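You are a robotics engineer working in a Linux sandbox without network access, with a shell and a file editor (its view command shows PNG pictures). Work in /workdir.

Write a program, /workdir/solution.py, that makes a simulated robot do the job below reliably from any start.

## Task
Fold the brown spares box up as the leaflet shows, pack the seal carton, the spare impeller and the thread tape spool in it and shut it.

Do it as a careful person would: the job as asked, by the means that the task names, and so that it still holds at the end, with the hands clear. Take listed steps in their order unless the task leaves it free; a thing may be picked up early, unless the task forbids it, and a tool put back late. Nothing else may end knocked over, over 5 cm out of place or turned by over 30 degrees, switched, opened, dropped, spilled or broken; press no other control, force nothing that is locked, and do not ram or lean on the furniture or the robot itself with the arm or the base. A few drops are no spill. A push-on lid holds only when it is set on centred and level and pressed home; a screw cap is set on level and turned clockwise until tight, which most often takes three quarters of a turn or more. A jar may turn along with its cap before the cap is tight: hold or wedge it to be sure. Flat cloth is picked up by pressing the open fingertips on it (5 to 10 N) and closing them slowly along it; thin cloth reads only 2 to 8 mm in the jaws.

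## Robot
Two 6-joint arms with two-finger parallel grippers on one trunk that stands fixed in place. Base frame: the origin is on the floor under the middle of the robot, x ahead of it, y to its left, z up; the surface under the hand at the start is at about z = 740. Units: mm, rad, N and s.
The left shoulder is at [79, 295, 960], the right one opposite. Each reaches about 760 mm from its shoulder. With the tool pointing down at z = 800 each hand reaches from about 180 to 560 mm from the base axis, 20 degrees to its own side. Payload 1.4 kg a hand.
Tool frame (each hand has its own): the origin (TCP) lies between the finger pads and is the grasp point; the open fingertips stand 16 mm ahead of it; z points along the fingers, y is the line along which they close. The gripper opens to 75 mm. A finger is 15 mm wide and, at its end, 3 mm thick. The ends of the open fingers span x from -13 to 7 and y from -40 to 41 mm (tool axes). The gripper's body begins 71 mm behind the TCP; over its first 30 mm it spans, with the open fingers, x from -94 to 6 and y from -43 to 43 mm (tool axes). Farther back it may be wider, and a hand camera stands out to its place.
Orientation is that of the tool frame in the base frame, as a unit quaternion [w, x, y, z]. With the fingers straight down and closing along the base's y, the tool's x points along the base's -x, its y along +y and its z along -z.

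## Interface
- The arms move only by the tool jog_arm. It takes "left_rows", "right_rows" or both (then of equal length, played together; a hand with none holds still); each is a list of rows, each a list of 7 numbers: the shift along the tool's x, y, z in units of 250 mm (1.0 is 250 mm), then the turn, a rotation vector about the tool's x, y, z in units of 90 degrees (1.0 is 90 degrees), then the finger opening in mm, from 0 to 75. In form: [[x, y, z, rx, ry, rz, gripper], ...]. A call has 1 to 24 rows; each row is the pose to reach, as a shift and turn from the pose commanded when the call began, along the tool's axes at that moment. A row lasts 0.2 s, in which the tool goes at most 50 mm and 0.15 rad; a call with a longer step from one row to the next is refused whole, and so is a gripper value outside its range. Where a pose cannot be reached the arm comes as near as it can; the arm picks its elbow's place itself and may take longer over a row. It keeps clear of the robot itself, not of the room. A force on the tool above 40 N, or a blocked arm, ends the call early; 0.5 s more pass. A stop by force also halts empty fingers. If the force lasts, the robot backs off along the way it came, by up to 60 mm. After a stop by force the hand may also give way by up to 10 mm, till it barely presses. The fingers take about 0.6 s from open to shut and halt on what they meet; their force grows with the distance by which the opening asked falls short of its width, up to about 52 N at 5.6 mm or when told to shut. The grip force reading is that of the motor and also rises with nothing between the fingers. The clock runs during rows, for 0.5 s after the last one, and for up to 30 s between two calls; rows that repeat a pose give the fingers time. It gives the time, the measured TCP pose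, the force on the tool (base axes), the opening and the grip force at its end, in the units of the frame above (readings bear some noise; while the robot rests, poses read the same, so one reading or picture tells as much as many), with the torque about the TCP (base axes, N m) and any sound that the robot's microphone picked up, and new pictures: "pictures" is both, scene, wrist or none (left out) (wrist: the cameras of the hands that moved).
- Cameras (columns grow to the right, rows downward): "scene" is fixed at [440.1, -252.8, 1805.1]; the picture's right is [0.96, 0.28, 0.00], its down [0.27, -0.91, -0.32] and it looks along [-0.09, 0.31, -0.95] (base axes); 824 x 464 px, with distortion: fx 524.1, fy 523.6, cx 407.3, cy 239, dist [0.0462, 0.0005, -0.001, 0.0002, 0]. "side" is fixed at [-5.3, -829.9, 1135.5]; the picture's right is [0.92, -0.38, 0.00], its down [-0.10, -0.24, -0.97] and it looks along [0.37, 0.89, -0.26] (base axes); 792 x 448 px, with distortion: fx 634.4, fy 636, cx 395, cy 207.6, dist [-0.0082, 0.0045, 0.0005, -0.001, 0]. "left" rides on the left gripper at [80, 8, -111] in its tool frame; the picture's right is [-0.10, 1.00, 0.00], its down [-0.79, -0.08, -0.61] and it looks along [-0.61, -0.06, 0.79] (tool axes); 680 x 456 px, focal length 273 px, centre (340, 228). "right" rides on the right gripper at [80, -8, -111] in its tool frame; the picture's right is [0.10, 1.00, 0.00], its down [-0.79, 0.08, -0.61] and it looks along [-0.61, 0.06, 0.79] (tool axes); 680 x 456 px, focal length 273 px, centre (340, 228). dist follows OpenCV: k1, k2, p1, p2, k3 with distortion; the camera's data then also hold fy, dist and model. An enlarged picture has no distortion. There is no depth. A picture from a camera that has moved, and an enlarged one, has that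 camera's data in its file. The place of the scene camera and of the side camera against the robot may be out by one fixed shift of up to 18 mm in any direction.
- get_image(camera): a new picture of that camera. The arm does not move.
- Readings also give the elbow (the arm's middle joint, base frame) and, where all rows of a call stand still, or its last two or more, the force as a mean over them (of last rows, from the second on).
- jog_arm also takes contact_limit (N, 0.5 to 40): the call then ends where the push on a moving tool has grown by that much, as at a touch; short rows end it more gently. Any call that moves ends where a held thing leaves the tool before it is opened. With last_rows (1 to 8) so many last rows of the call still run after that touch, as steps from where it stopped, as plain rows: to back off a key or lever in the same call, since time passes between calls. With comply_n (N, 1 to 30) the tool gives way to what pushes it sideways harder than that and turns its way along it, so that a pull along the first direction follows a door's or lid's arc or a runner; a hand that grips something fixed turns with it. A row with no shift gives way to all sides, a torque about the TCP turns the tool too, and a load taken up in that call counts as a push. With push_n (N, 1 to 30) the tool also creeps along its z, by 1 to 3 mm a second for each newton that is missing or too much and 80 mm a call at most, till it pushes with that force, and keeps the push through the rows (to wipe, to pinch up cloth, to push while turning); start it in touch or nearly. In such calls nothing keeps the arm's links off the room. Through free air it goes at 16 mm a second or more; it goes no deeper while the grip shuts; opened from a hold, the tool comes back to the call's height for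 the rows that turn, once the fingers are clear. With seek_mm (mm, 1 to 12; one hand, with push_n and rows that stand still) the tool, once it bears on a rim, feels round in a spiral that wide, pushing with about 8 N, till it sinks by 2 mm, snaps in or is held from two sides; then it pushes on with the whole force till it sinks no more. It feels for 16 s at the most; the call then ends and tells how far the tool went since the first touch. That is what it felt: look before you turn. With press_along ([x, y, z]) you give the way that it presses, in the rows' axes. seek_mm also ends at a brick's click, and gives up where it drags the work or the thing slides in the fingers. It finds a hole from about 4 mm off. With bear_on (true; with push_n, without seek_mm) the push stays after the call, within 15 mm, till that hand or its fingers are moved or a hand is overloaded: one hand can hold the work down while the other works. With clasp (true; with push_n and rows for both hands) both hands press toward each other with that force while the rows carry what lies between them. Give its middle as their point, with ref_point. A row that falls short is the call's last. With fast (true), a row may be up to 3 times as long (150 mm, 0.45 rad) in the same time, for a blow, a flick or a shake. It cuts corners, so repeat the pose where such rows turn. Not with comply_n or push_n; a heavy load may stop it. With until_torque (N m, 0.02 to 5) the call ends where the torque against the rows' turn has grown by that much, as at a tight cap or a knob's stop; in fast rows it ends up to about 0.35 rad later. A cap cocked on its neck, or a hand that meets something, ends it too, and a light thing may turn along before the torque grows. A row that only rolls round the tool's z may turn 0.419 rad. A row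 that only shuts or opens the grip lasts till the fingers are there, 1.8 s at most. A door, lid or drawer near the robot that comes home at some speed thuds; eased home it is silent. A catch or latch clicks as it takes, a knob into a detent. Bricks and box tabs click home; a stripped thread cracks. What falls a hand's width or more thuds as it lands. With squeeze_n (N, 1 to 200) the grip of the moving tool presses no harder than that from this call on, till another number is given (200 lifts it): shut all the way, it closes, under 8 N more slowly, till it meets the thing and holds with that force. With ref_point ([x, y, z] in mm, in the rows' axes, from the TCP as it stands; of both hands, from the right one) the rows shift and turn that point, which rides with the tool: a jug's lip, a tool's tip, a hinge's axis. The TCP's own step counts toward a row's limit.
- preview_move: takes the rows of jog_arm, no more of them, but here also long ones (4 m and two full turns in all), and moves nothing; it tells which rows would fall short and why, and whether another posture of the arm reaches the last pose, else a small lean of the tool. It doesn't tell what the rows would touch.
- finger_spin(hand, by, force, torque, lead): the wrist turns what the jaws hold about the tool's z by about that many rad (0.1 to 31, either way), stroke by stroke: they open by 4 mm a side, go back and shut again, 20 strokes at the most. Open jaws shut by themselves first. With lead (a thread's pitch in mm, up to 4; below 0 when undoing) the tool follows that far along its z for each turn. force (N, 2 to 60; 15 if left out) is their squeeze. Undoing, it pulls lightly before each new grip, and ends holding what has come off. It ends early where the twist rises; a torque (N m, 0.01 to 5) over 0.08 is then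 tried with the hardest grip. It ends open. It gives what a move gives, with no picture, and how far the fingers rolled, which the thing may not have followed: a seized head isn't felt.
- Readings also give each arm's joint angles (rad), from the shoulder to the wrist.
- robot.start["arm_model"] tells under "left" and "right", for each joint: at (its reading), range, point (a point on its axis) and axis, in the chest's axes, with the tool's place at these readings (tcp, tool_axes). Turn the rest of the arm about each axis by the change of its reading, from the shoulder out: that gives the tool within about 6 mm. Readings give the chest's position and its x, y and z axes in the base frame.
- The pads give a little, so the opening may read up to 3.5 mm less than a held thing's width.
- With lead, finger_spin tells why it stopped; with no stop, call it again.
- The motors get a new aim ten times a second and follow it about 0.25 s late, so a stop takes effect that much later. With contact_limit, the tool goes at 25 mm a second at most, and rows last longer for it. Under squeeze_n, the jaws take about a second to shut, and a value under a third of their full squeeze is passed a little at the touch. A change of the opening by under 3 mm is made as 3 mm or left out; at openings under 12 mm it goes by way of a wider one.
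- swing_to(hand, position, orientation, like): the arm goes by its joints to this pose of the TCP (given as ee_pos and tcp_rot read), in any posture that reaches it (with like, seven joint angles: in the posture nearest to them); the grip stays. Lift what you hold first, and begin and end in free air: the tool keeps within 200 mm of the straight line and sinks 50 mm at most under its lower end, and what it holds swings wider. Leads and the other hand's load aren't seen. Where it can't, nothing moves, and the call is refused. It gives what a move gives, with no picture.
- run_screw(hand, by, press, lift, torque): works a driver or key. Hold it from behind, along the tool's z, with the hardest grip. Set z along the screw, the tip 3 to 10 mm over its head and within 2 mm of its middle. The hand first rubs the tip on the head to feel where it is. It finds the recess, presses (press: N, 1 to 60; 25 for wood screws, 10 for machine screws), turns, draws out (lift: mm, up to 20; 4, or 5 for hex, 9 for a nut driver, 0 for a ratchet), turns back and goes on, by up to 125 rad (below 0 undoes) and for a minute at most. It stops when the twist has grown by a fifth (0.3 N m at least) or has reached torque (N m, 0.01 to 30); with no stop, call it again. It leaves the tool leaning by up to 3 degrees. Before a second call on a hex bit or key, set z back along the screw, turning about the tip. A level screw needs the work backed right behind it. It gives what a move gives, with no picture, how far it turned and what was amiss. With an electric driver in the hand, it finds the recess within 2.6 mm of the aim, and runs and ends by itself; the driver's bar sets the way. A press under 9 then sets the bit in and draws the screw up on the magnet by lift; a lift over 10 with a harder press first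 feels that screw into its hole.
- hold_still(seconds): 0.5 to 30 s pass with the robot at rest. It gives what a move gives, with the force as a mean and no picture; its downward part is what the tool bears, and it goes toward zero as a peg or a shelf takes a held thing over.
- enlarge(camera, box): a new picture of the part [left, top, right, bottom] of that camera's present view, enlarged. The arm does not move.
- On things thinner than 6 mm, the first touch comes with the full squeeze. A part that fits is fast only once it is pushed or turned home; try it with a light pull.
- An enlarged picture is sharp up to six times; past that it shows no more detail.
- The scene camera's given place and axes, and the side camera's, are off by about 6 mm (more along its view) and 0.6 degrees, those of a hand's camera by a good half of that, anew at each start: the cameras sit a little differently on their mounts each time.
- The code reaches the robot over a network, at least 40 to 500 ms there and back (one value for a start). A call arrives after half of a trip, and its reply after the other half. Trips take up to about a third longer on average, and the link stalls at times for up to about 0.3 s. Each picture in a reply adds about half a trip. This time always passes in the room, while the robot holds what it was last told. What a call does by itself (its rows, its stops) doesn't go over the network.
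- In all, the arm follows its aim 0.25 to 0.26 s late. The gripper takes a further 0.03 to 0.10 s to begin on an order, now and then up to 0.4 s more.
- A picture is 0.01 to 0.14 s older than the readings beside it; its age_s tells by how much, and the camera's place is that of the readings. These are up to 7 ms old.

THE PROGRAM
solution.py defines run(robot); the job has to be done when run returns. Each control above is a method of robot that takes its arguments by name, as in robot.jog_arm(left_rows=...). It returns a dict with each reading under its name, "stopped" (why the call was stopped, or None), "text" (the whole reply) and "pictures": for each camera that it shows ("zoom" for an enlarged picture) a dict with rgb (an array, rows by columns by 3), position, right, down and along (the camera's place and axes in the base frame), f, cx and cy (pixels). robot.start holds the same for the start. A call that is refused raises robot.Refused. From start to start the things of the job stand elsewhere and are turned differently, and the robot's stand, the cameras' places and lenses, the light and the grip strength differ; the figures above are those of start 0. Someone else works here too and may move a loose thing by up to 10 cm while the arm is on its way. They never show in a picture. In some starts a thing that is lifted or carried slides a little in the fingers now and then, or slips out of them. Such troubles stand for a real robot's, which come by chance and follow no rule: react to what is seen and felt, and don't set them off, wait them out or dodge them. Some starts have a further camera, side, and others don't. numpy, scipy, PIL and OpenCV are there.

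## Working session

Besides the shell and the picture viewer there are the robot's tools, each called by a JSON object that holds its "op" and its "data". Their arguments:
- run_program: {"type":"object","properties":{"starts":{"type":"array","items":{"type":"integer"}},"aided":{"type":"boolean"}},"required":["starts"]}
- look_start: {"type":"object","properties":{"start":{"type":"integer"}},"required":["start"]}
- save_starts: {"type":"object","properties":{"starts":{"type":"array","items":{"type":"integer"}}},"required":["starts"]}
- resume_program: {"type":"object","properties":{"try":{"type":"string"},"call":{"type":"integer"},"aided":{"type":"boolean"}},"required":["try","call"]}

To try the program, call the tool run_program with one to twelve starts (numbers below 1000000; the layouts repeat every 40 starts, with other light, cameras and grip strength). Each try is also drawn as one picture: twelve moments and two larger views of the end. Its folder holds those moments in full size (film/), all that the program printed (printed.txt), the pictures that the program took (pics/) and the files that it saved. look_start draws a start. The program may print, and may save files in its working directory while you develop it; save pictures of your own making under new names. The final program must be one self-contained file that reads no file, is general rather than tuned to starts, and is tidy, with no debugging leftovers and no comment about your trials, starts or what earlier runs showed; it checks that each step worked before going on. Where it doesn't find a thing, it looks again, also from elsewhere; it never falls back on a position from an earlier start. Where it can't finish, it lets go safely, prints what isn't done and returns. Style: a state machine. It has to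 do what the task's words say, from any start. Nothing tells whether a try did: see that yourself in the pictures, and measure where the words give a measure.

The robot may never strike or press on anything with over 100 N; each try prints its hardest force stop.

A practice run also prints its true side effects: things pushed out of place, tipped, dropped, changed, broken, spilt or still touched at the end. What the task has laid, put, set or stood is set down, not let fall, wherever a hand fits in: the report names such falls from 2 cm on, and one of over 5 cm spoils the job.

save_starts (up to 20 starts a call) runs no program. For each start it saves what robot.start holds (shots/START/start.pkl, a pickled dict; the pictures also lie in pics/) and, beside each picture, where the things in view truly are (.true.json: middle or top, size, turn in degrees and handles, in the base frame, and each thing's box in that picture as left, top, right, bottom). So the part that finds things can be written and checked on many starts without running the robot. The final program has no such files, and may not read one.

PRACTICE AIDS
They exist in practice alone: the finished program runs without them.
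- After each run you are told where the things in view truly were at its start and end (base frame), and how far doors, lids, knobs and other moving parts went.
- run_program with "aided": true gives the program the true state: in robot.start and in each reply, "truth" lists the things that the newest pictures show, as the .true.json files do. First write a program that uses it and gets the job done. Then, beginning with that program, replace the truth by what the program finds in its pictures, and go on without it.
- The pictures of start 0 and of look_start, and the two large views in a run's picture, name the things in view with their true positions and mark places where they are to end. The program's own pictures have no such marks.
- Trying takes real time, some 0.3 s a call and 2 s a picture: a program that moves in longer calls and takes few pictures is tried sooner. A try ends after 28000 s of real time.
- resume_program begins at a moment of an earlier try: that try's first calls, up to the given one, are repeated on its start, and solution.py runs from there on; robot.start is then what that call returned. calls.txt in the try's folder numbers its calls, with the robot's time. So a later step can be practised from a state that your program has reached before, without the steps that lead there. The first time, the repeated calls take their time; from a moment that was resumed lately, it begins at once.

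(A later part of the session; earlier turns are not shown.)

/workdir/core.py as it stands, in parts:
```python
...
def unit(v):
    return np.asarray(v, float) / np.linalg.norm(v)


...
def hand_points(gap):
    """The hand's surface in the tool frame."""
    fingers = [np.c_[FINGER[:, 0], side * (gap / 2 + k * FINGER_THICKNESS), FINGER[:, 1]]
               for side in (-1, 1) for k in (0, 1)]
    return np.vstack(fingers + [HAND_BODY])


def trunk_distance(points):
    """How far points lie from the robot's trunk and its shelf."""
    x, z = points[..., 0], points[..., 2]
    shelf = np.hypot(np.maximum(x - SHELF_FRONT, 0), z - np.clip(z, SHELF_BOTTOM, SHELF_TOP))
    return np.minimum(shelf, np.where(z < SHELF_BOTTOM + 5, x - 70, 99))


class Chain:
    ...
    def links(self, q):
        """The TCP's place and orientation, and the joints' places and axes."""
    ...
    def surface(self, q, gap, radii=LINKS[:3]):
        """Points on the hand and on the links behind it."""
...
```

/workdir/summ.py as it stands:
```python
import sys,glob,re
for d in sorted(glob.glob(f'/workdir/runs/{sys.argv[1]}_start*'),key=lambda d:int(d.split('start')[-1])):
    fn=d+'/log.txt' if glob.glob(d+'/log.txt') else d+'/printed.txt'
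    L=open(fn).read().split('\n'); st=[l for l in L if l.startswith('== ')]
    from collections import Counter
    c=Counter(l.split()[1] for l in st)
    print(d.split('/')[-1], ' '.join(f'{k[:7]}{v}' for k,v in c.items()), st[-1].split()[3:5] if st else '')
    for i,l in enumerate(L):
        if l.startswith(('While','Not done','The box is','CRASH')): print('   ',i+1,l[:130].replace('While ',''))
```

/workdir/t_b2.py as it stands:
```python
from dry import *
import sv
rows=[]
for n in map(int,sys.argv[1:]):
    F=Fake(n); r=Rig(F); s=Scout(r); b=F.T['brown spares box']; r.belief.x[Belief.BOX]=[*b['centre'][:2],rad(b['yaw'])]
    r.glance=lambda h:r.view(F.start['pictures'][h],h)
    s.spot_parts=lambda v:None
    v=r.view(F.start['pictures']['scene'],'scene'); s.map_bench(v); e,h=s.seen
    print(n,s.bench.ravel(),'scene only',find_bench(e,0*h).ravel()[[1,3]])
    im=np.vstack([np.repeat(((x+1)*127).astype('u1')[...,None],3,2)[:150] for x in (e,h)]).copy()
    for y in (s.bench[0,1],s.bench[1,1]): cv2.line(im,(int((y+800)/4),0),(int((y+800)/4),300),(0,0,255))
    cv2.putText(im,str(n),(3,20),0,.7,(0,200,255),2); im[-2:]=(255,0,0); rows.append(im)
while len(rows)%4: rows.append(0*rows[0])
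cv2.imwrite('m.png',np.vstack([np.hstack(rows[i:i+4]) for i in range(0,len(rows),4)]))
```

View /workdir/m.png

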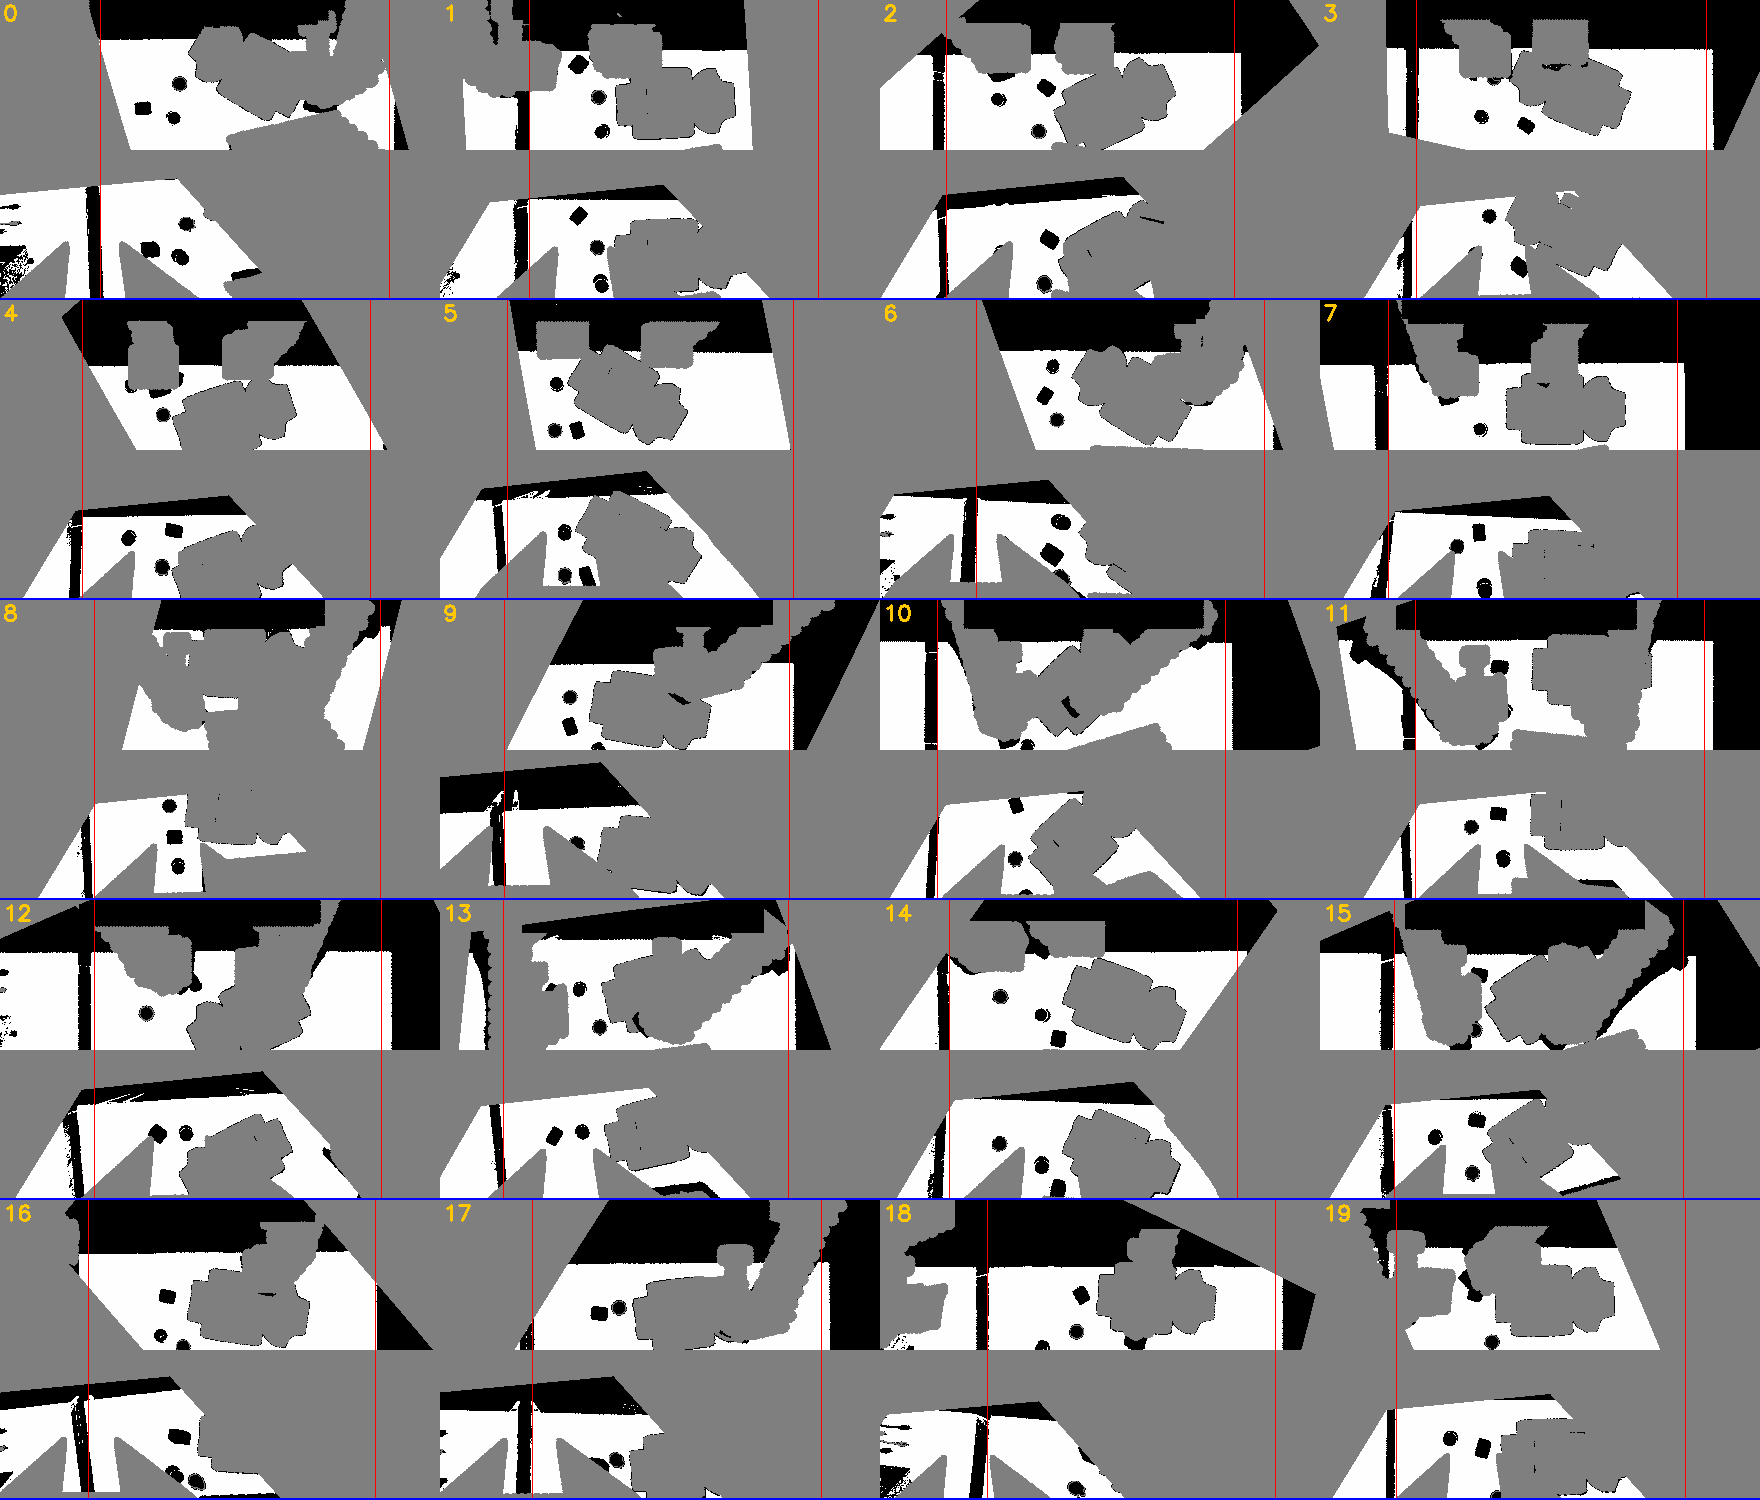

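```bash
cd /workdir && python t_b2.py $(seq 20 39) | paste - - ; python summ.py 110
```

```text
20 [ 256. -532.  876.  622.] scene only [-532.  656.]	21 [ 196. -456.  816.  702.] scene only [-456.  724.]
22 [ 164. -552.  784.  606.] scene only [-552.  632.]	23 [ 276. -420.  896.  738.] scene only [-420.  768.]
24 [ 188. -332.  808.  786.] scene only [-368.  816.]	25 [ 184. -412.  804.  742.] scene only [-412.  772.]
26 [ 248. -576.  868.  586.] scene only [-576.  616.]	27 [ 188. -368.  808.  794.] scene only [-364.  824.]
28 [ 280. -484.  900.  666.] scene only [-496.  688.]	29 [ 300. -476.  920.  678.] scene only [-484.  704.]
30 [ 360. -396.  980.  762.] scene only [-392.  792.]	31 [ 340. -496.  960.  666.] scene only [-496.  696.]
32 [ 156. -508.  776.  646.] scene only [-516.  672.]	33 [ 220. -544.  840.  606.] scene only [-556.  628.]
34 [ 244. -512.  864.  642.] scene only [-516.  660.]	35 [ 252. -360.  872.  798.] scene only [-356.  832.]
36 [ 352. -412.  972.  742.] scene only [-412.  776.]	37 [ 264. -508.  884.  650.] scene only [-508.  676.]
38 [ 248. -476.  868.  682.] scene only [-480.  708.]	39 [ 304. -444.  924.  714.] scene only [-444.  744.]
110_start203 SURVEY1 SIDES4 BACK_EA3 FRONT_E4 FRONT_W2 BACK_WA2 WINGS4 PACK4 SHUT2 ['802', 't=1805']
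    173 The box is folded, packed and shut.
110_start204 SURVEY1 SIDES4 BACK_EA3 FRONT_E4 FRONT_W2 BACK_WA2 WINGS4 RECOVER1 PACK4 SHUT2 ['834', 't=1937']
    97 folding the wings and the flap: a move was stopped: out of reach.
    186 The box is folded, packed and shut.
110_start206 SURVEY1 SIDES4 BACK_EA3 FRONT_E4 FRONT_W2 BACK_WA2 WINGS4 PACK4 RECOVER1 SHUT2 ['844', 't=1622']
    147 packing the parts: the right hand cannot reach [435.  77. 797.].
    180 The box is folded, packed and shut.
110_start208 SURVEY1 SIDES10 RECOVER8 ['220', 't=533']
    19 standing the sides up: the seal carton has been moved.
    29 standing the sides up: there is no place at which the hands reach the box.
    32 standing the sides up: there is no place at which the hands reach the box.
    35 standing the sides up: there is no place at which the hands reach the box.
    38 standing the sides up: there is no place at which the hands reach the box.
    41 standing the sides up: there is no place at which the hands reach the box.
    44 standing the sides up: there is no place at which the hands reach the box.
    47 standing the sides up: there is no place at which the hands reach the box.
    49 Not done: standing the sides up; turning the back ears in; turning the front ears in; rolling the front wall over the ears; raisin
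110_start211 SURVEY1 SIDES4 BACK_EA3 FRONT_E4 FRONT_W2 BACK_WA3 RECOVER11 WINGS7 PACK10 ['862', 't=2096']
    103 raising the back wall: the thread tape spool is not where it was.
    139 folding the wings and the flap: a move was stopped: out of reach.
    144 folding the wings and the flap: a move was stopped: out of reach.
    149 folding the wings and the flap: a move was stopped: out of reach.
    183 packing the parts: the thread tape spool is out of reach.
    186 packing the parts: the thread tape spool is out of reach.
    189 packing the parts: the thread tape spool is out of reach.
    192 packing the parts: the thread tape spool is out of reach.
    195 packing the parts: the thread tape spool is out of reach.
    198 packing the parts: the thread tape spool is out of reach.
    201 packing the parts: the thread tape spool is out of reach.
    203 Not done: packing the parts; shutting the lid
110_start216 SURVEY1 SIDES4 BACK_EA3 FRONT_E4 FRONT_W2 BACK_WA2 WINGS4 PACK5 SHUT2 ['853', 't=1628']
    178 The box is folded, packed and shut.
110_start219 SURVEY1 SIDES5 BACK_EA3 FRONT_E4 FRONT_W2 BACK_WA2 WINGS4 PACK5 RECOVER1 SHUT2 ['907', 't=1693']
    162 packing the parts: the right hand cannot reach [454.  49. 822.].
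    194 The box is folded, packed and shut.
110_start223 SURVEY1 SIDES5 BACK_EA3 FRONT_E4 FRONT_W3 RECOVER6 BACK_WA2 WINGS4 PACK10 SHUT2 ['948', 't=2041']
    75 rolling the front wall over the ears: the inner wall is not between the fingers.
    133 packing the parts: the spare impeller is not where it was.
    166 packing the parts: the thread tape spool is not where it was.
    170 packing the parts: the thread tape spool is not where it was.
    174 packing the parts: the thread tape spool is not where it was.
    178 packing the parts: the thread tape spool has been moved.
    212 The box is folded, packed and shut.
110_start225 SURVEY1 SIDES5 RECOVER1 BACK_EA3 FRONT_E4 FRONT_W2 BACK_WA2 WINGS4 PACK4 SHUT2 ['831', 't=1594']
    5 standing the sides up: the box does not look as expected.
    179 The box is folded, packed and shut.
110_start227 SURVEY1 SIDES4 BACK_EA3 FRONT_E4 FRONT_W2 BACK_WA2 WINGS7 RECOVER3 PACK4 SHUT2 ['798', 't=1621']
    114 folding the wings and the flap: a move was stopped: out of reach.
    119 folding the wings and the flap: a move was stopped: out of reach.
    124 folding the wings and the flap: a move was stopped: out of reach.
    189 The box is folded, packed and shut.
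110_start230 SURVEY1 SIDES4 BACK_EA3 FRONT_E4 FRONT_W2 BACK_WA2 WINGS4 PACK10 RECOVER1 SHUT2 ['876', 't=1838']
    155 packing the parts: the thread tape spool is not between the fingers.
    199 The box is folded, packed and shut.
110_start231 SURVEY1 SIDES4 BACK_EA3 FRONT_E4 FRONT_W2 BACK_WA2 WINGS4 PACK9 RECOVER1 SHUT2 ['874', 't=1822']
    124 packing the parts: the spare impeller is not where it was.
    194 The box is folded, packed and shut.
```

View /workdir/m.png

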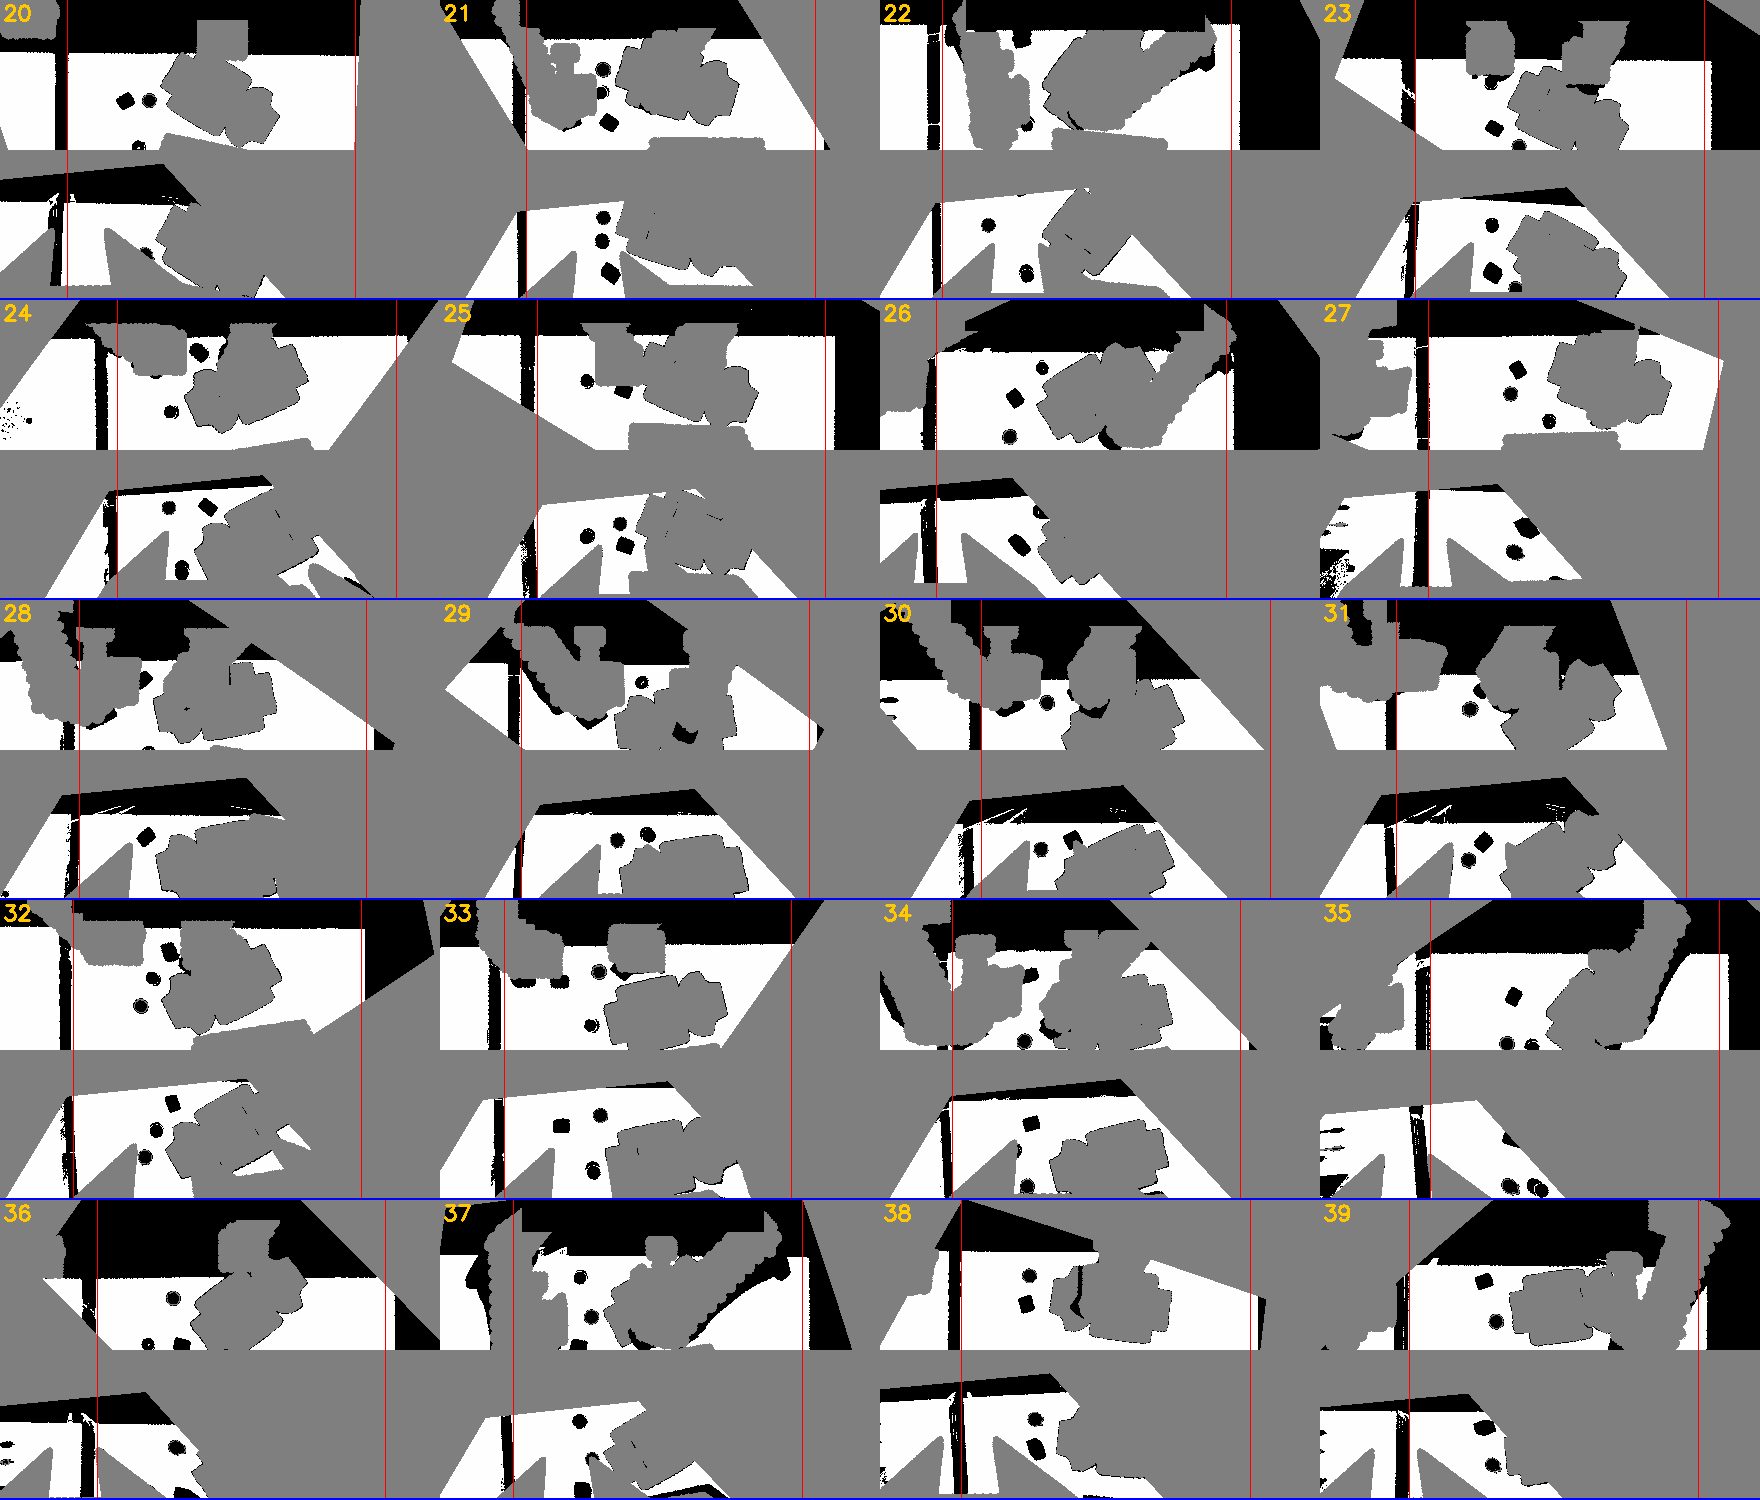

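```bash
cd /workdir && sed -n 86,104p runs/110_start204/log.txt | cut -c1-260; echo; sed -n 105,132p runs/110_start227/log.txt | cut -c1-260; echo; sed -n 134,156p runs/110_start211/log.txt | cut -c1-260; for s in 204 227 211; do grep -n "reach" runs/110_start$s/calls.txt | cut -c1-420 | head -4; done
```

```text
 seen {'B': '39+-1.1'} {} [464, 237] 166.0
== BACK_WALL call 465 t=1166 box (475,221,163)
== WINGS call 465 t=1166 box (475,221,163)
slide left ('R', 1, 0) [500. 140.] 513.38
 seen {} {} [489, 161] 156.0
plan right ('RW', 1, 46) ('wall', 45, 1, 0)
 before 39.42 -0.55 0.17 {} [489, 161] 155.0 [141.3 181.  146.8] F[ 0.  -0.1  0.6] g75.0/0.1 hold 5.6
 astride {} [489, 161] 155.0 [107.5 162.3 103.6] F[1.2 1.6 1.6] g75.0/0.1 hold 5.4
 closed [ 0.   0.2 -1.2] {'RW': 33.9} [488, 161] 155.0 [107.3 162.2 100.9] F[0.5 0.7 0.2] g2.2/49.7 hold 6.8
 held [ 3.5  0.4 -4.6] {'lid': -1.8, 'RW': 148.5} [489, 160] 156.0 [ 58.9 163.6  96. ] F[ 1.1 -1.  -0.7] g1.9/49.9 hold 6.7
  # 500 right hand out of reach, approached as far as the arm can: row 8 (row 8: the arm would meet the other arm; short by 8.0 mm and 0.0 rad)
While folding the wings and the flap: a move was stopped: out of reach.
== RECOVER call 500 t=1260 box (497,143,153)
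  # 501 right hand out of reach, approached as far as the arm can: row 1 (row 1: the arm would meet the other arm; short by 6.0 mm and 0.017 rad)
  # 502 right hand out of reach, approached as far as the arm can: row 1 (row 1: the arm would meet the other arm; short by 14.0 mm and 0.017 rad)
  # 503 right hand out of reach, approached as far as the arm can: row 1 (row 1: the arm would meet the other arm; short by 9.0 mm and 0.017 rad)
  # 504 right hand out of reach, approached as far as the arm can: row 1 (row 1: the arm would meet the other arm; short by 6.0 mm and 0.017 rad)
  (look061 scene 0.85)
  (look062 left 0.82)

  # 526 stopped in row 12 (left hand): the held thing left the tool; the commanded pose is now the measured one
 closed [-3.5  0.8 -2.2] {'RW': 33.7} [444, 217] 79.0 [103.9 167.2  95.4] F[0.8 0.4 1.4] g2.0/60.1 hold 5.6
 held [2.3 1.2 0.5] {'B': 39.0, 'lid': -1.8, 'RW': 150.3} [442, 216] 80.0 [ 57.7 168.7  96.5] F[ 1.6 -1.5  0.6] g2.0/60.0 hold 7.2
 seen {'RW': '89+-4.0'} {'RW': 88.3} [443, 217] 80.0
== WINGS call 541 t=1171 box (438,216,-281)
slide left ('L', 1, 0) [440. 220.] 48.9
 seen {} {} [445, 217] 49.0
plan left ('flap', 1, 16) None
  # 557 left hand out of reach, approached as far as the arm can: row 10 (row 10: the arm would meet the robot's body; short by 4.0 mm and 0.052 rad)
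While folding the wings and the flap: a move was stopped: out of reach.
== RECOVER call 557 t=1206 box (443,216,-311)
== WINGS call 567 t=1227 box (443,216,-311)
plan left ('flap', 1, 16) None
  # 571 left hand out of reach, approached as far as the arm can: row 14 (row 14: the arm would meet the robot's body; short by 5.0 mm and 0.122 rad)
While folding the wings and the flap: a move was stopped: out of reach.
== RECOVER call 571 t=1241 box (443,216,-311)
== WINGS call 583 t=1266 box (441,216,-312)
plan left ('flap', 1, 32) None
  # 587 left hand out of reach, approached as far as the arm can: row 12 (row 12: the arm would meet the robot's body; short by 7.0 mm and 0.105 rad)
While folding the wings and the flap: a move was stopped: out of reach.
== RECOVER call 587 t=1280 box (441,216,-312)
  (look076 left 0.89)
== WINGS call 599 t=1304 box (441,217,-311)
slide left ('L', 1, 0) [400. 220.] 38.54
 seen {} {} [402, 213] 39.0
plan left ('flap', 1, 0) None
 before 38.17 -0.91 0.9 {} [402, 213] 39.0 [  2.3 269.1 172.5] F[ 0.5 -0.2  0.6] g75.0/0.0
  settle [-1.4 -0.   0.8] -> [-1.4 -0.   0.8] 0 calls; trim [0. 0. 0. 0. 0. 0.]

== WINGS call 646 t=1572 box (440,178,89)
slide left ('L', 1, 0) [440. 220.] 408.89
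 seen {} {} [454, 203] 47.0
plan left ('flap', 1, 16) None
  # 660 left hand out of reach, approached as far as the arm can: row 11 (row 11: the arm would meet the robot's body; short by 7.0 mm and 0.0 rad)
While folding the wings and the flap: a move was stopped: out of reach.
== RECOVER call 660 t=1610 box (442,217,49)
== WINGS call 670 t=1634 box (443,215,49)
plan left ('flap', 1, 16) None
  # 674 left hand out of reach, approached as far as the arm can: row 13 (row 13: the arm would meet the robot's body; short by 3.0 mm and 0.052 rad)
While folding the wings and the flap: a move was stopped: out of reach.
== RECOVER call 674 t=1650 box (443,215,49)
== WINGS call 686 t=1678 box (443,214,49)
plan left ('flap', 1, 32) None
  # 690 left hand out of reach, approached as far as the arm can: row 12 (row 12: the arm would meet the robot's body; short by 4.0 mm and 0.052 rad)
While folding the wings and the flap: a move was stopped: out of reach.
== RECOVER call 690 t=1693 box (443,214,49)
== WINGS call 702 t=1721 box (442,213,48)
plan left ('flap', 1, 0) None
 before 40.85 -1.96 0.84 {} [454, 203] 47.0 [ -1.1 262.4 179.4] F[ 0.9 -0.3 -1. ] g75.0/0.0
  settle [-1.6  0.5 -1.3] -> [ 0.2  0.4 -1.8] 1 calls; trim [ 0.   0.   0.  -3.6 -6.8  0. ]
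 astride {} [454, 203] 47.0 [  0.4 222.2 133.5] F[ 0.6 -0.2 -0.1] g75.0/0.0
 closed [-0.1 -1.5 -1.3] {'B': 39.4, 'lid': 0.2, 'flap': 7.0} [454, 203] 47.0 [ -0.1 220.7 133.9] F[-0.2 -0.3  0.1] g2.2/54.1
```

```bash
cd /workdir && sed -n 138,152p runs/110_start206/log.txt | cut -c1-260; echo; sed -n 152,168p runs/110_start219/log.txt | cut -c1-260; echo; sed -n 124,186p runs/110_start223/log.txt | cut -c1-220
```

```text
plan right ('seal carton', 180, 0, array([-57,   6]), array([-53., -12.]), np.float64(8.0), np.float64(4.9)) None
  settle [-1.3  0.3  1. ] -> [-1.3  0.3  1. ] 0 calls; trim [0. 0. 0. 0. 0. 0.]
  straddle [-0.   0.8 -1.2] True [ 0.8 -0.9  0. ]
 picked seal carton [ 429.5 -144.5] 180 0 true [430.0, -142.0, 752.0] yaw 148.0 tilt 0 inbox [-188.1  159.5   12. ] {} [386, 103] 141.0 [-189.8  161.3   -2.1] F[ 0.7 -0.6  2.9] g54.6/16.6
  settle [-2.4  1.3 -0.6] -> [1.9 1.5 1.6] 6 calls; trim [-1.2  2.7 -7.7  0.9  4.7  0. ]
  lower 45 [-0.3 -2.5  1.6]
  lower 28 [ 1.  -1.2 -0.4]
  lower 5 [ 0.5  0.9 -3.3]
 put seal carton [-53. -12.   0.] true [436.0, 79.0, 755.0] yaw -128.0 tilt 1 inbox [-53.1 -15.4  15. ] {} [386, 103] 141.0 [-53.3 -13.8   1.2] F[ 0.2 -2.8  3.7] g54.6/16.8
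While packing the parts: the right hand cannot reach [435.  77. 797.].
== RECOVER call 712 t=1397 box (385,100,-219)
== PACK call 723 t=1426 box (389,106,-219)
slide left ('L', 1, 0) [420. 160.] -219.41
 seen {} {'L': 88.9} [425, 163] 141.0
plan left ('thread tape spool', 0, 15, array([48, -2]), array([ 44., -12.]), np.float64(8.0), np.float64(6.8)) None

plan right ('seal carton', 180, 15, array([-57,   0]), array([-53. , -11.5]), np.float64(8.0), np.float64(6.0)) None
  straddle [-0.4  0.5 -0.2] True [ 0.3 -1.7 -0.1]
 picked seal carton [ 417.7 -169.3] 180 15 true [426.0, -164.0, 752.0] yaw -15.0 tilt 0 inbox [-215.3  123.7   12. ] {} [424, 89] 123.0 [-212.7  131.9    1. ] F[0.  1.5 3. ] g54.5/20.2
  settle [ -5.5  -3.5 -11.9] -> [1.3 2.2 3.5] 6 calls; trim [ -0.6  -2.7 -10.7   0.6  -1.3   0. ]
  lower 45 [ 1.3 -2.3  3.5]
  settle [-1.8  0.2  0.3] -> [-1.3 -0.7  2.3] 6 calls; trim [ -2.1  -8.6 -10.    9.5  -3.2   0. ]
  lower 28 [0.2 1.4 2.3]
  lower 5 [-1.3 -3.3  6.2]
  settle [ 3.3 -1.5  5.8] -> [0.1 3.6 9.6] 6 calls; trim [  3.8  -1.5 -25.   21.6  -2.8   0. ]
 put seal carton [-53.  -11.5   0. ] true [462.0, 50.0, 760.0] yaw 32.0 tilt 0 inbox [-52.4 -19.7  20. ] {} [424, 89] 123.0 [-48.9 -10.6   6.1] F[ 0.3 -0.7 -0.1] g54.5/20.1
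While packing the parts: the right hand cannot reach [454.  49. 822.].
== RECOVER call 781 t=1486 box (418,84,-238)
== PACK call 792 t=1514 box (420,84,-237)
plan right ('thread tape spool', 165, 24, array([42, -4]), array([ 44. , -13.5]), np.float64(6.5), np.float64(3.5)) None
  settle [-1.8 -0.1  0.5] -> [-1.8 -0.1  0.5] 0 calls; trim [0. 0. 0. 0. 0. 0.]
  straddle [-1.  -0.   0.8] True [ 0.4  1.7 -0.2]
 picked thread tape spool [ 385.2 -296.5] 90 24 true [394.0, -289.0, 749.0] yaw 159.0 tilt 0 inbox [-300.8  222.7    9. ] {} [426, 90] 124.0 [-305.   236.1    3.1] F[ 1.1 -0.7  5.4] g52.5/20.5

 before 38.32 -0.66 -0.04 {} [502, 159] 155.0 [ 41.5 257.4 159. ] F[-0.4  0.1 -0.1] g75.0/0.2
  settle [0.3 0.5 1.5] -> [0.3 0.5 1.5] 0 calls; trim [0. 0. 0. 0. 0. 0.]
 astride {} [502, 159] 155.0 [ -0.1 225.7 131.8] F[-0.2 -0.2  0.5] g75.0/0.1
 closed [-0.4 -1.1  1.1] {'B': 38.0, 'flap': 6.8} [502, 159] 155.0 [ -0.4 225.2 131.4] F[-0.3  0.9  1. ] g2.0/51.8
 held [-1.6 -1.5  0.6] {'lid': 2.3, 'flap': 123.2} [502, 155] 156.0 tilt 20 764.0 [ -1.6 210.3  78.8] F[-0.8  0.2  0.7] g2.0/52.0
 seen {'flap': '74+-1.0'} {'lid': -0.2, 'flap': 73.2} [503, 159] 155.0
== WINGS call 613 t=1379 box (492,158,-205)
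== PACK call 613 t=1379 box (492,158,-205)
aside right spare impeller [ 314. -312.]
While packing the parts: the spare impeller is not where it was.
== RECOVER call 617 t=1393 box (492,158,-205)
== PACK call 627 t=1421 box (497,158,-205)
aside right spare impeller [ 314. -312.]
  straddle [ 1.5 -1.3 -4.2] True [-2.2  3.2  1.6]
 picked spare impeller [609.9 -62.2] 225 35 true [620.0, -62.0, 751.0] yaw -1.0 tilt 0 inbox [-203.2  148.8   11. ] {} [503, 159] 155.0 [-198.6  146.1   -0.8] F[2.2 2.8 2.3] g50.4/17.3
== PACK call 653 t=1472 box (497,158,-205)
slide left ('R', 1, 0) [440. 100.] -204.57
 seen {} {} [447, 102] 155.0
plan right ('spare impeller', 90, 15, array([-5, 29]), array([-5., 29.]), np.float64(8.0), np.float64(8.0)) None
  settle [-1.3 -1.1 -0.7] -> [-1.3 -1.1 -0.7] 0 calls; trim [0. 0. 0. 0. 0. 0.]
  straddle [-1.9 -1.1  0.8] True [ 0.1 -1.5 -0. ]
 picked spare impeller [ 315.5 -314.6] 0 15 true [318.0, -313.0, 751.0] yaw -95.0 tilt 0 inbox [-63.6 427.1  11. ] {} [447, 102] 155.0 [-61.9 428.5   2.5] F[1.2 0.2 9. ] g50.8/17.6
  settle [-1.   0.5  1.5] -> [-0.5  0.3  3.3] 6 calls; trim [ 0.9 -8.2 -0.1  3.9 -2.3  0. ]
  lower 45 [ 0.6 -0.   3.3]
  lower 28 [ 0.3  1.1 -0.6]
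  lower 5 [-1.3  0.   0.7]
 put spare impeller [-5. 29.  0.] true [439.0, 75.0, 754.0] yaw -117.0 tilt 0 inbox [-10.5  24.3  14. ] {} [447, 102] 155.0 [-4.3 25.9  3.3] F[1.2 3.1 2.5] g50.8/17.8
 packed spare impeller [-4.  28.4  0. ] true [439.0, 75.0, 754.0] yaw -117.0 tilt 0 inbox [-10.5  24.3  14. ] {} [446, 102] 155.0
== PACK call 705 t=1558 box (440,101,-205)
slide left ('R', 1, 0) [400.  40.] 145.22
 seen {} {} [404, 43] 145.0
plan right ('seal carton', 180, 15, array([-57,   0]), array([-53. , -11.5]), np.float64(8.0), np.float64(7.0)) None
  straddle [ 1.1 -1.6 -2.7] True [ 0.9  1.  -0.2]
 picked seal carton [ 522.8 -100.1] 180 15 true [528.0, -102.0, 752.0] yaw -120.0 tilt 0 inbox [-189.2   42.2   12. ] {} [404, 43] 145.0 [-188.    45.    -0.7] F[1.7 0.6 2.5] g54.4/20.2
  lower 45 [-0.1  0.7 -0.5]
  lower 28 [-0.1  0.6  0.2]
  lower 5 [ 0.6 -0.5  0.5]
  settle [-1.  -1.1 -0.9] -> [-1.  -1.1 -0.9] 0 calls; trim [0. 0. 0. 0. 0. 0.]
 put seal carton [-53.  -11.5   0. ] true [454.0, 21.0, 755.0] yaw 55.0 tilt 0 inbox [-58.5 -15.8  15. ] {} [404, 43] 145.0 [-51.3 -11.9   3.5] F[-1.3 -3.8  3.1] g54.4/20.4
 packed seal carton [-53.  -11.5   0. ] true [454.0, 20.0, 755.0] yaw 56.0 tilt 0 inbox [-59.  -14.9  15. ] {} [406, 45] 146.0
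== PACK call 750 t=1644 box (397,42,-215)
plan right ('thread tape spool', 0, 0, array([50,  2]), array([ 44. , -12.6]), np.float64(8.0), np.float64(6.0)) None
While packing the parts: the thread tape spool is not where it was.
== RECOVER call 755 t=1660 box (397,41,-215)
== PACK call 768 t=1691 box (401,43,-214)
plan right ('thread tape spool', 0, 15, array([46, -2]), array([ 44., -12.]), np.float64(8.0), np.float64(6.6)) None
While packing the parts: the thread tape spool is not where it was.
== RECOVER call 775 t=1709 box (401,43,-214)
== PACK call 788 t=1744 box (401,43,-214)
plan right ('thread tape spool', 0, 24, array([46, -2]), array([ 44., -12.]), np.float64(8.0), np.float64(6.6)) None
While packing the parts: the thread tape spool is not where it was.
== RECOVER call 794 t=1758 box (401,44,-214)
== PACK call 807 t=1790 box (401,44,-214)
plan right ('thread tape spool', 180, 24, array([46, -2]), array([ 44., -12.]), np.float64(8.0), np.float64(6.6)) None
While packing the parts: the thread tape spool has been moved.
== RECOVER call 814 t=1806 box (401,44,-214)
== PACK call 827 t=1838 box (401,44,-214)
slide left ('R', 1, 0) [420. 100.] 105.74
 seen {} {'B': 37.0} [425, 104] 105.0
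plan left ('thread tape spool', 0, 0, array([50,  2]), array([ 44. , -12.6]), np.float64(8.0), np.float64(6.0)) None
  settle [-0.4 -1.3  1.6] -> [-1.2  0.  -1.2] 2 calls; trim [ 0.   4.7 -5.2  3.7  0.   0. ]
  straddle [ 0.8 -1.4 -0.7] True [-0.2 -2.5  0. ]
 picked thread tape spool [ 340.  -115.7] 15 0 true [345.0, -116.0, 749.0] yaw 172.0 tilt 0 inbox [-191.9  130.4    9. ] {} [425, 104] 105.0 [-191.   134.8   -0.9] F[0.7 0.6 4.5] g52.6/17.8
```

```bash
cd /workdir && ls runs/110_start227 | head -60 | tr '\n' ' '; grep -n "^55[5-8]\|^57[01]" runs/110_start227/calls.txt | cut -c1-300; head -3 runs/110_start227/calls.txt | cut -c1-300; cat > t_r.py <<'E'
from dry import *
for f in ('110_start227/s557','110_start227/s571','110_start227/s587','110_start211/s660','110_start211/s674','110_start211/s690'):
    J,n,_=pickle.load(open(f'/workdir/runs/{f}.pkl','rb')); a=J.rig.arms['left']; p,R,pts,ax=a.chain.links(a.q)
    H=hand_points(a.gap)@R.T+p; S=a.chain.surface(a.q,a.gap)
    d=np.linalg.norm(H[:,:2]-pts[0][:2],axis=1); i=d.argmin()
    print(f,a.q.round(2),p.round(),'trunk',trunk_distance(S).min().round(),'to base axis',d[i].round(),H[i].round(),hand_points(a.gap)[i].round())
    for k in (1,2):
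        u=unit(pts[k+1]-pts[k]); t=np.clip((H-pts[k])@u,0,np.linalg.norm(pts[k+1]-pts[k])); dd=np.linalg.norm(H-pts[k]-t[:,None]*u,axis=1); i=dd.argmin(); print('   link',k,dd[i].round(),t[i].round(),hand_points(a.gap)[i].round())
print(pts.round(),a.chain.low,a.chain.high)
E
python t_r.py
```

```text
calls.txt film film.png log.txt look076.pkl look089.pkl pics printed.txt s0.pkl s101.pkl s14.pkl s148.pkl s180.pkl s215.pkl s240.pkl s283.pkl s318.pkl s424.pkl s456.pkl s497.pkl s541.pkl s557.pkl s567.pkl s571.pkl s583.pkl s587.pkl s599.pkl s632.pkl s662.pkl s68.pkl s692.pkl s730.pkl s733.pkl s798.pkl solution.py 555:555 1197.0 s get_image
556:556 1203.0 s jog_arm
557:557 1205.7 s jog_arm
558:558 1206.5 s swing_to
570:570 1237.3 s jog_arm
571:571 1240.8 s jog_arm
1 0.8 s swing_to
2 4.5 s jog_arm
3 5.4 s swing_to
110_start227/s557 [-1.1 -0.3  2.3  1.1  0.7 -0.2] [228. 386. 970.] trunk 82.0 to base axis 41.0 [  85.  333. 1040.] [ 103.    0. -133.]
   link 1 43.0 39.0 [ 103.   22. -113.]
   link 2 71.0 252.0 [ -44.  -30. -150.]
110_start227/s571 [-1.1 -0.2  2.4  1.   0.8 -0.3] [223. 397. 931.] trunk 51.0 to base axis 53.0 [  92.  342. 1023.] [ 103.  -22. -133.]
   link 1 45.0 9.0 [ 103.   11. -103.]
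   link 2 75.0 252.0 [ -44.  -30. -150.]
110_start227/s587 [-1.  -0.4  2.4  1.   1.  -0.3] [213. 396. 946.] trunk 58.0 to base axis 37.0 [  83.  330. 1033.] [ 103.  -22. -133.]
   link 1 43.0 28.0 [ 103.  -11. -103.]
   link 2 80.0 252.0 [ -44.  -30. -150.]
110_start211/s660 [-1.1 -0.4  2.4  1.   0.8 -0.1] [235. 385. 960.] trunk 79.0 to base axis 42.0 [  88.  331. 1022.] [ 103.   11. -133.]
   link 1 42.0 35.0 [ 103.   22. -123.]
   link 2 72.0 252.0 [ -44.  -30. -150.]
110_start211/s674 [-1.  -0.4  2.4  0.9  0.9 -0.1] [235. 390. 936.] trunk 63.0 to base axis 50.0 [  94.  337. 1012.] [ 103.    0. -133.]
   link 1 43.0 9.0 [ 103.   22. -113.]
   link 2 76.0 252.0 [ -44.  -30. -150.]
110_start211/s690 [-0.9 -0.6  2.4  0.9  1.1 -0.1] [225. 390. 954.] trunk 75.0 to base axis 36.0 [  91.  319. 1027.] [ 103.  -11. -133.]
   link 1 43.0 8.0 [ 103.   22. -103.]
   link 2 82.0 252.0 [ -44.  -30. -150.]
[[  60.  300.  919.]
 [  72.  316.  960.]
 [ -13.  207. 1185.]
 [ 143.  405. 1178.]
 [ 182.  455. 1123.]
 [ 179.  425. 1080.]] [-2.6 -1.5  0.  -1.5  0.  -2.1] [3.  2.1 3.1 1.5 3.1 2.1]
```

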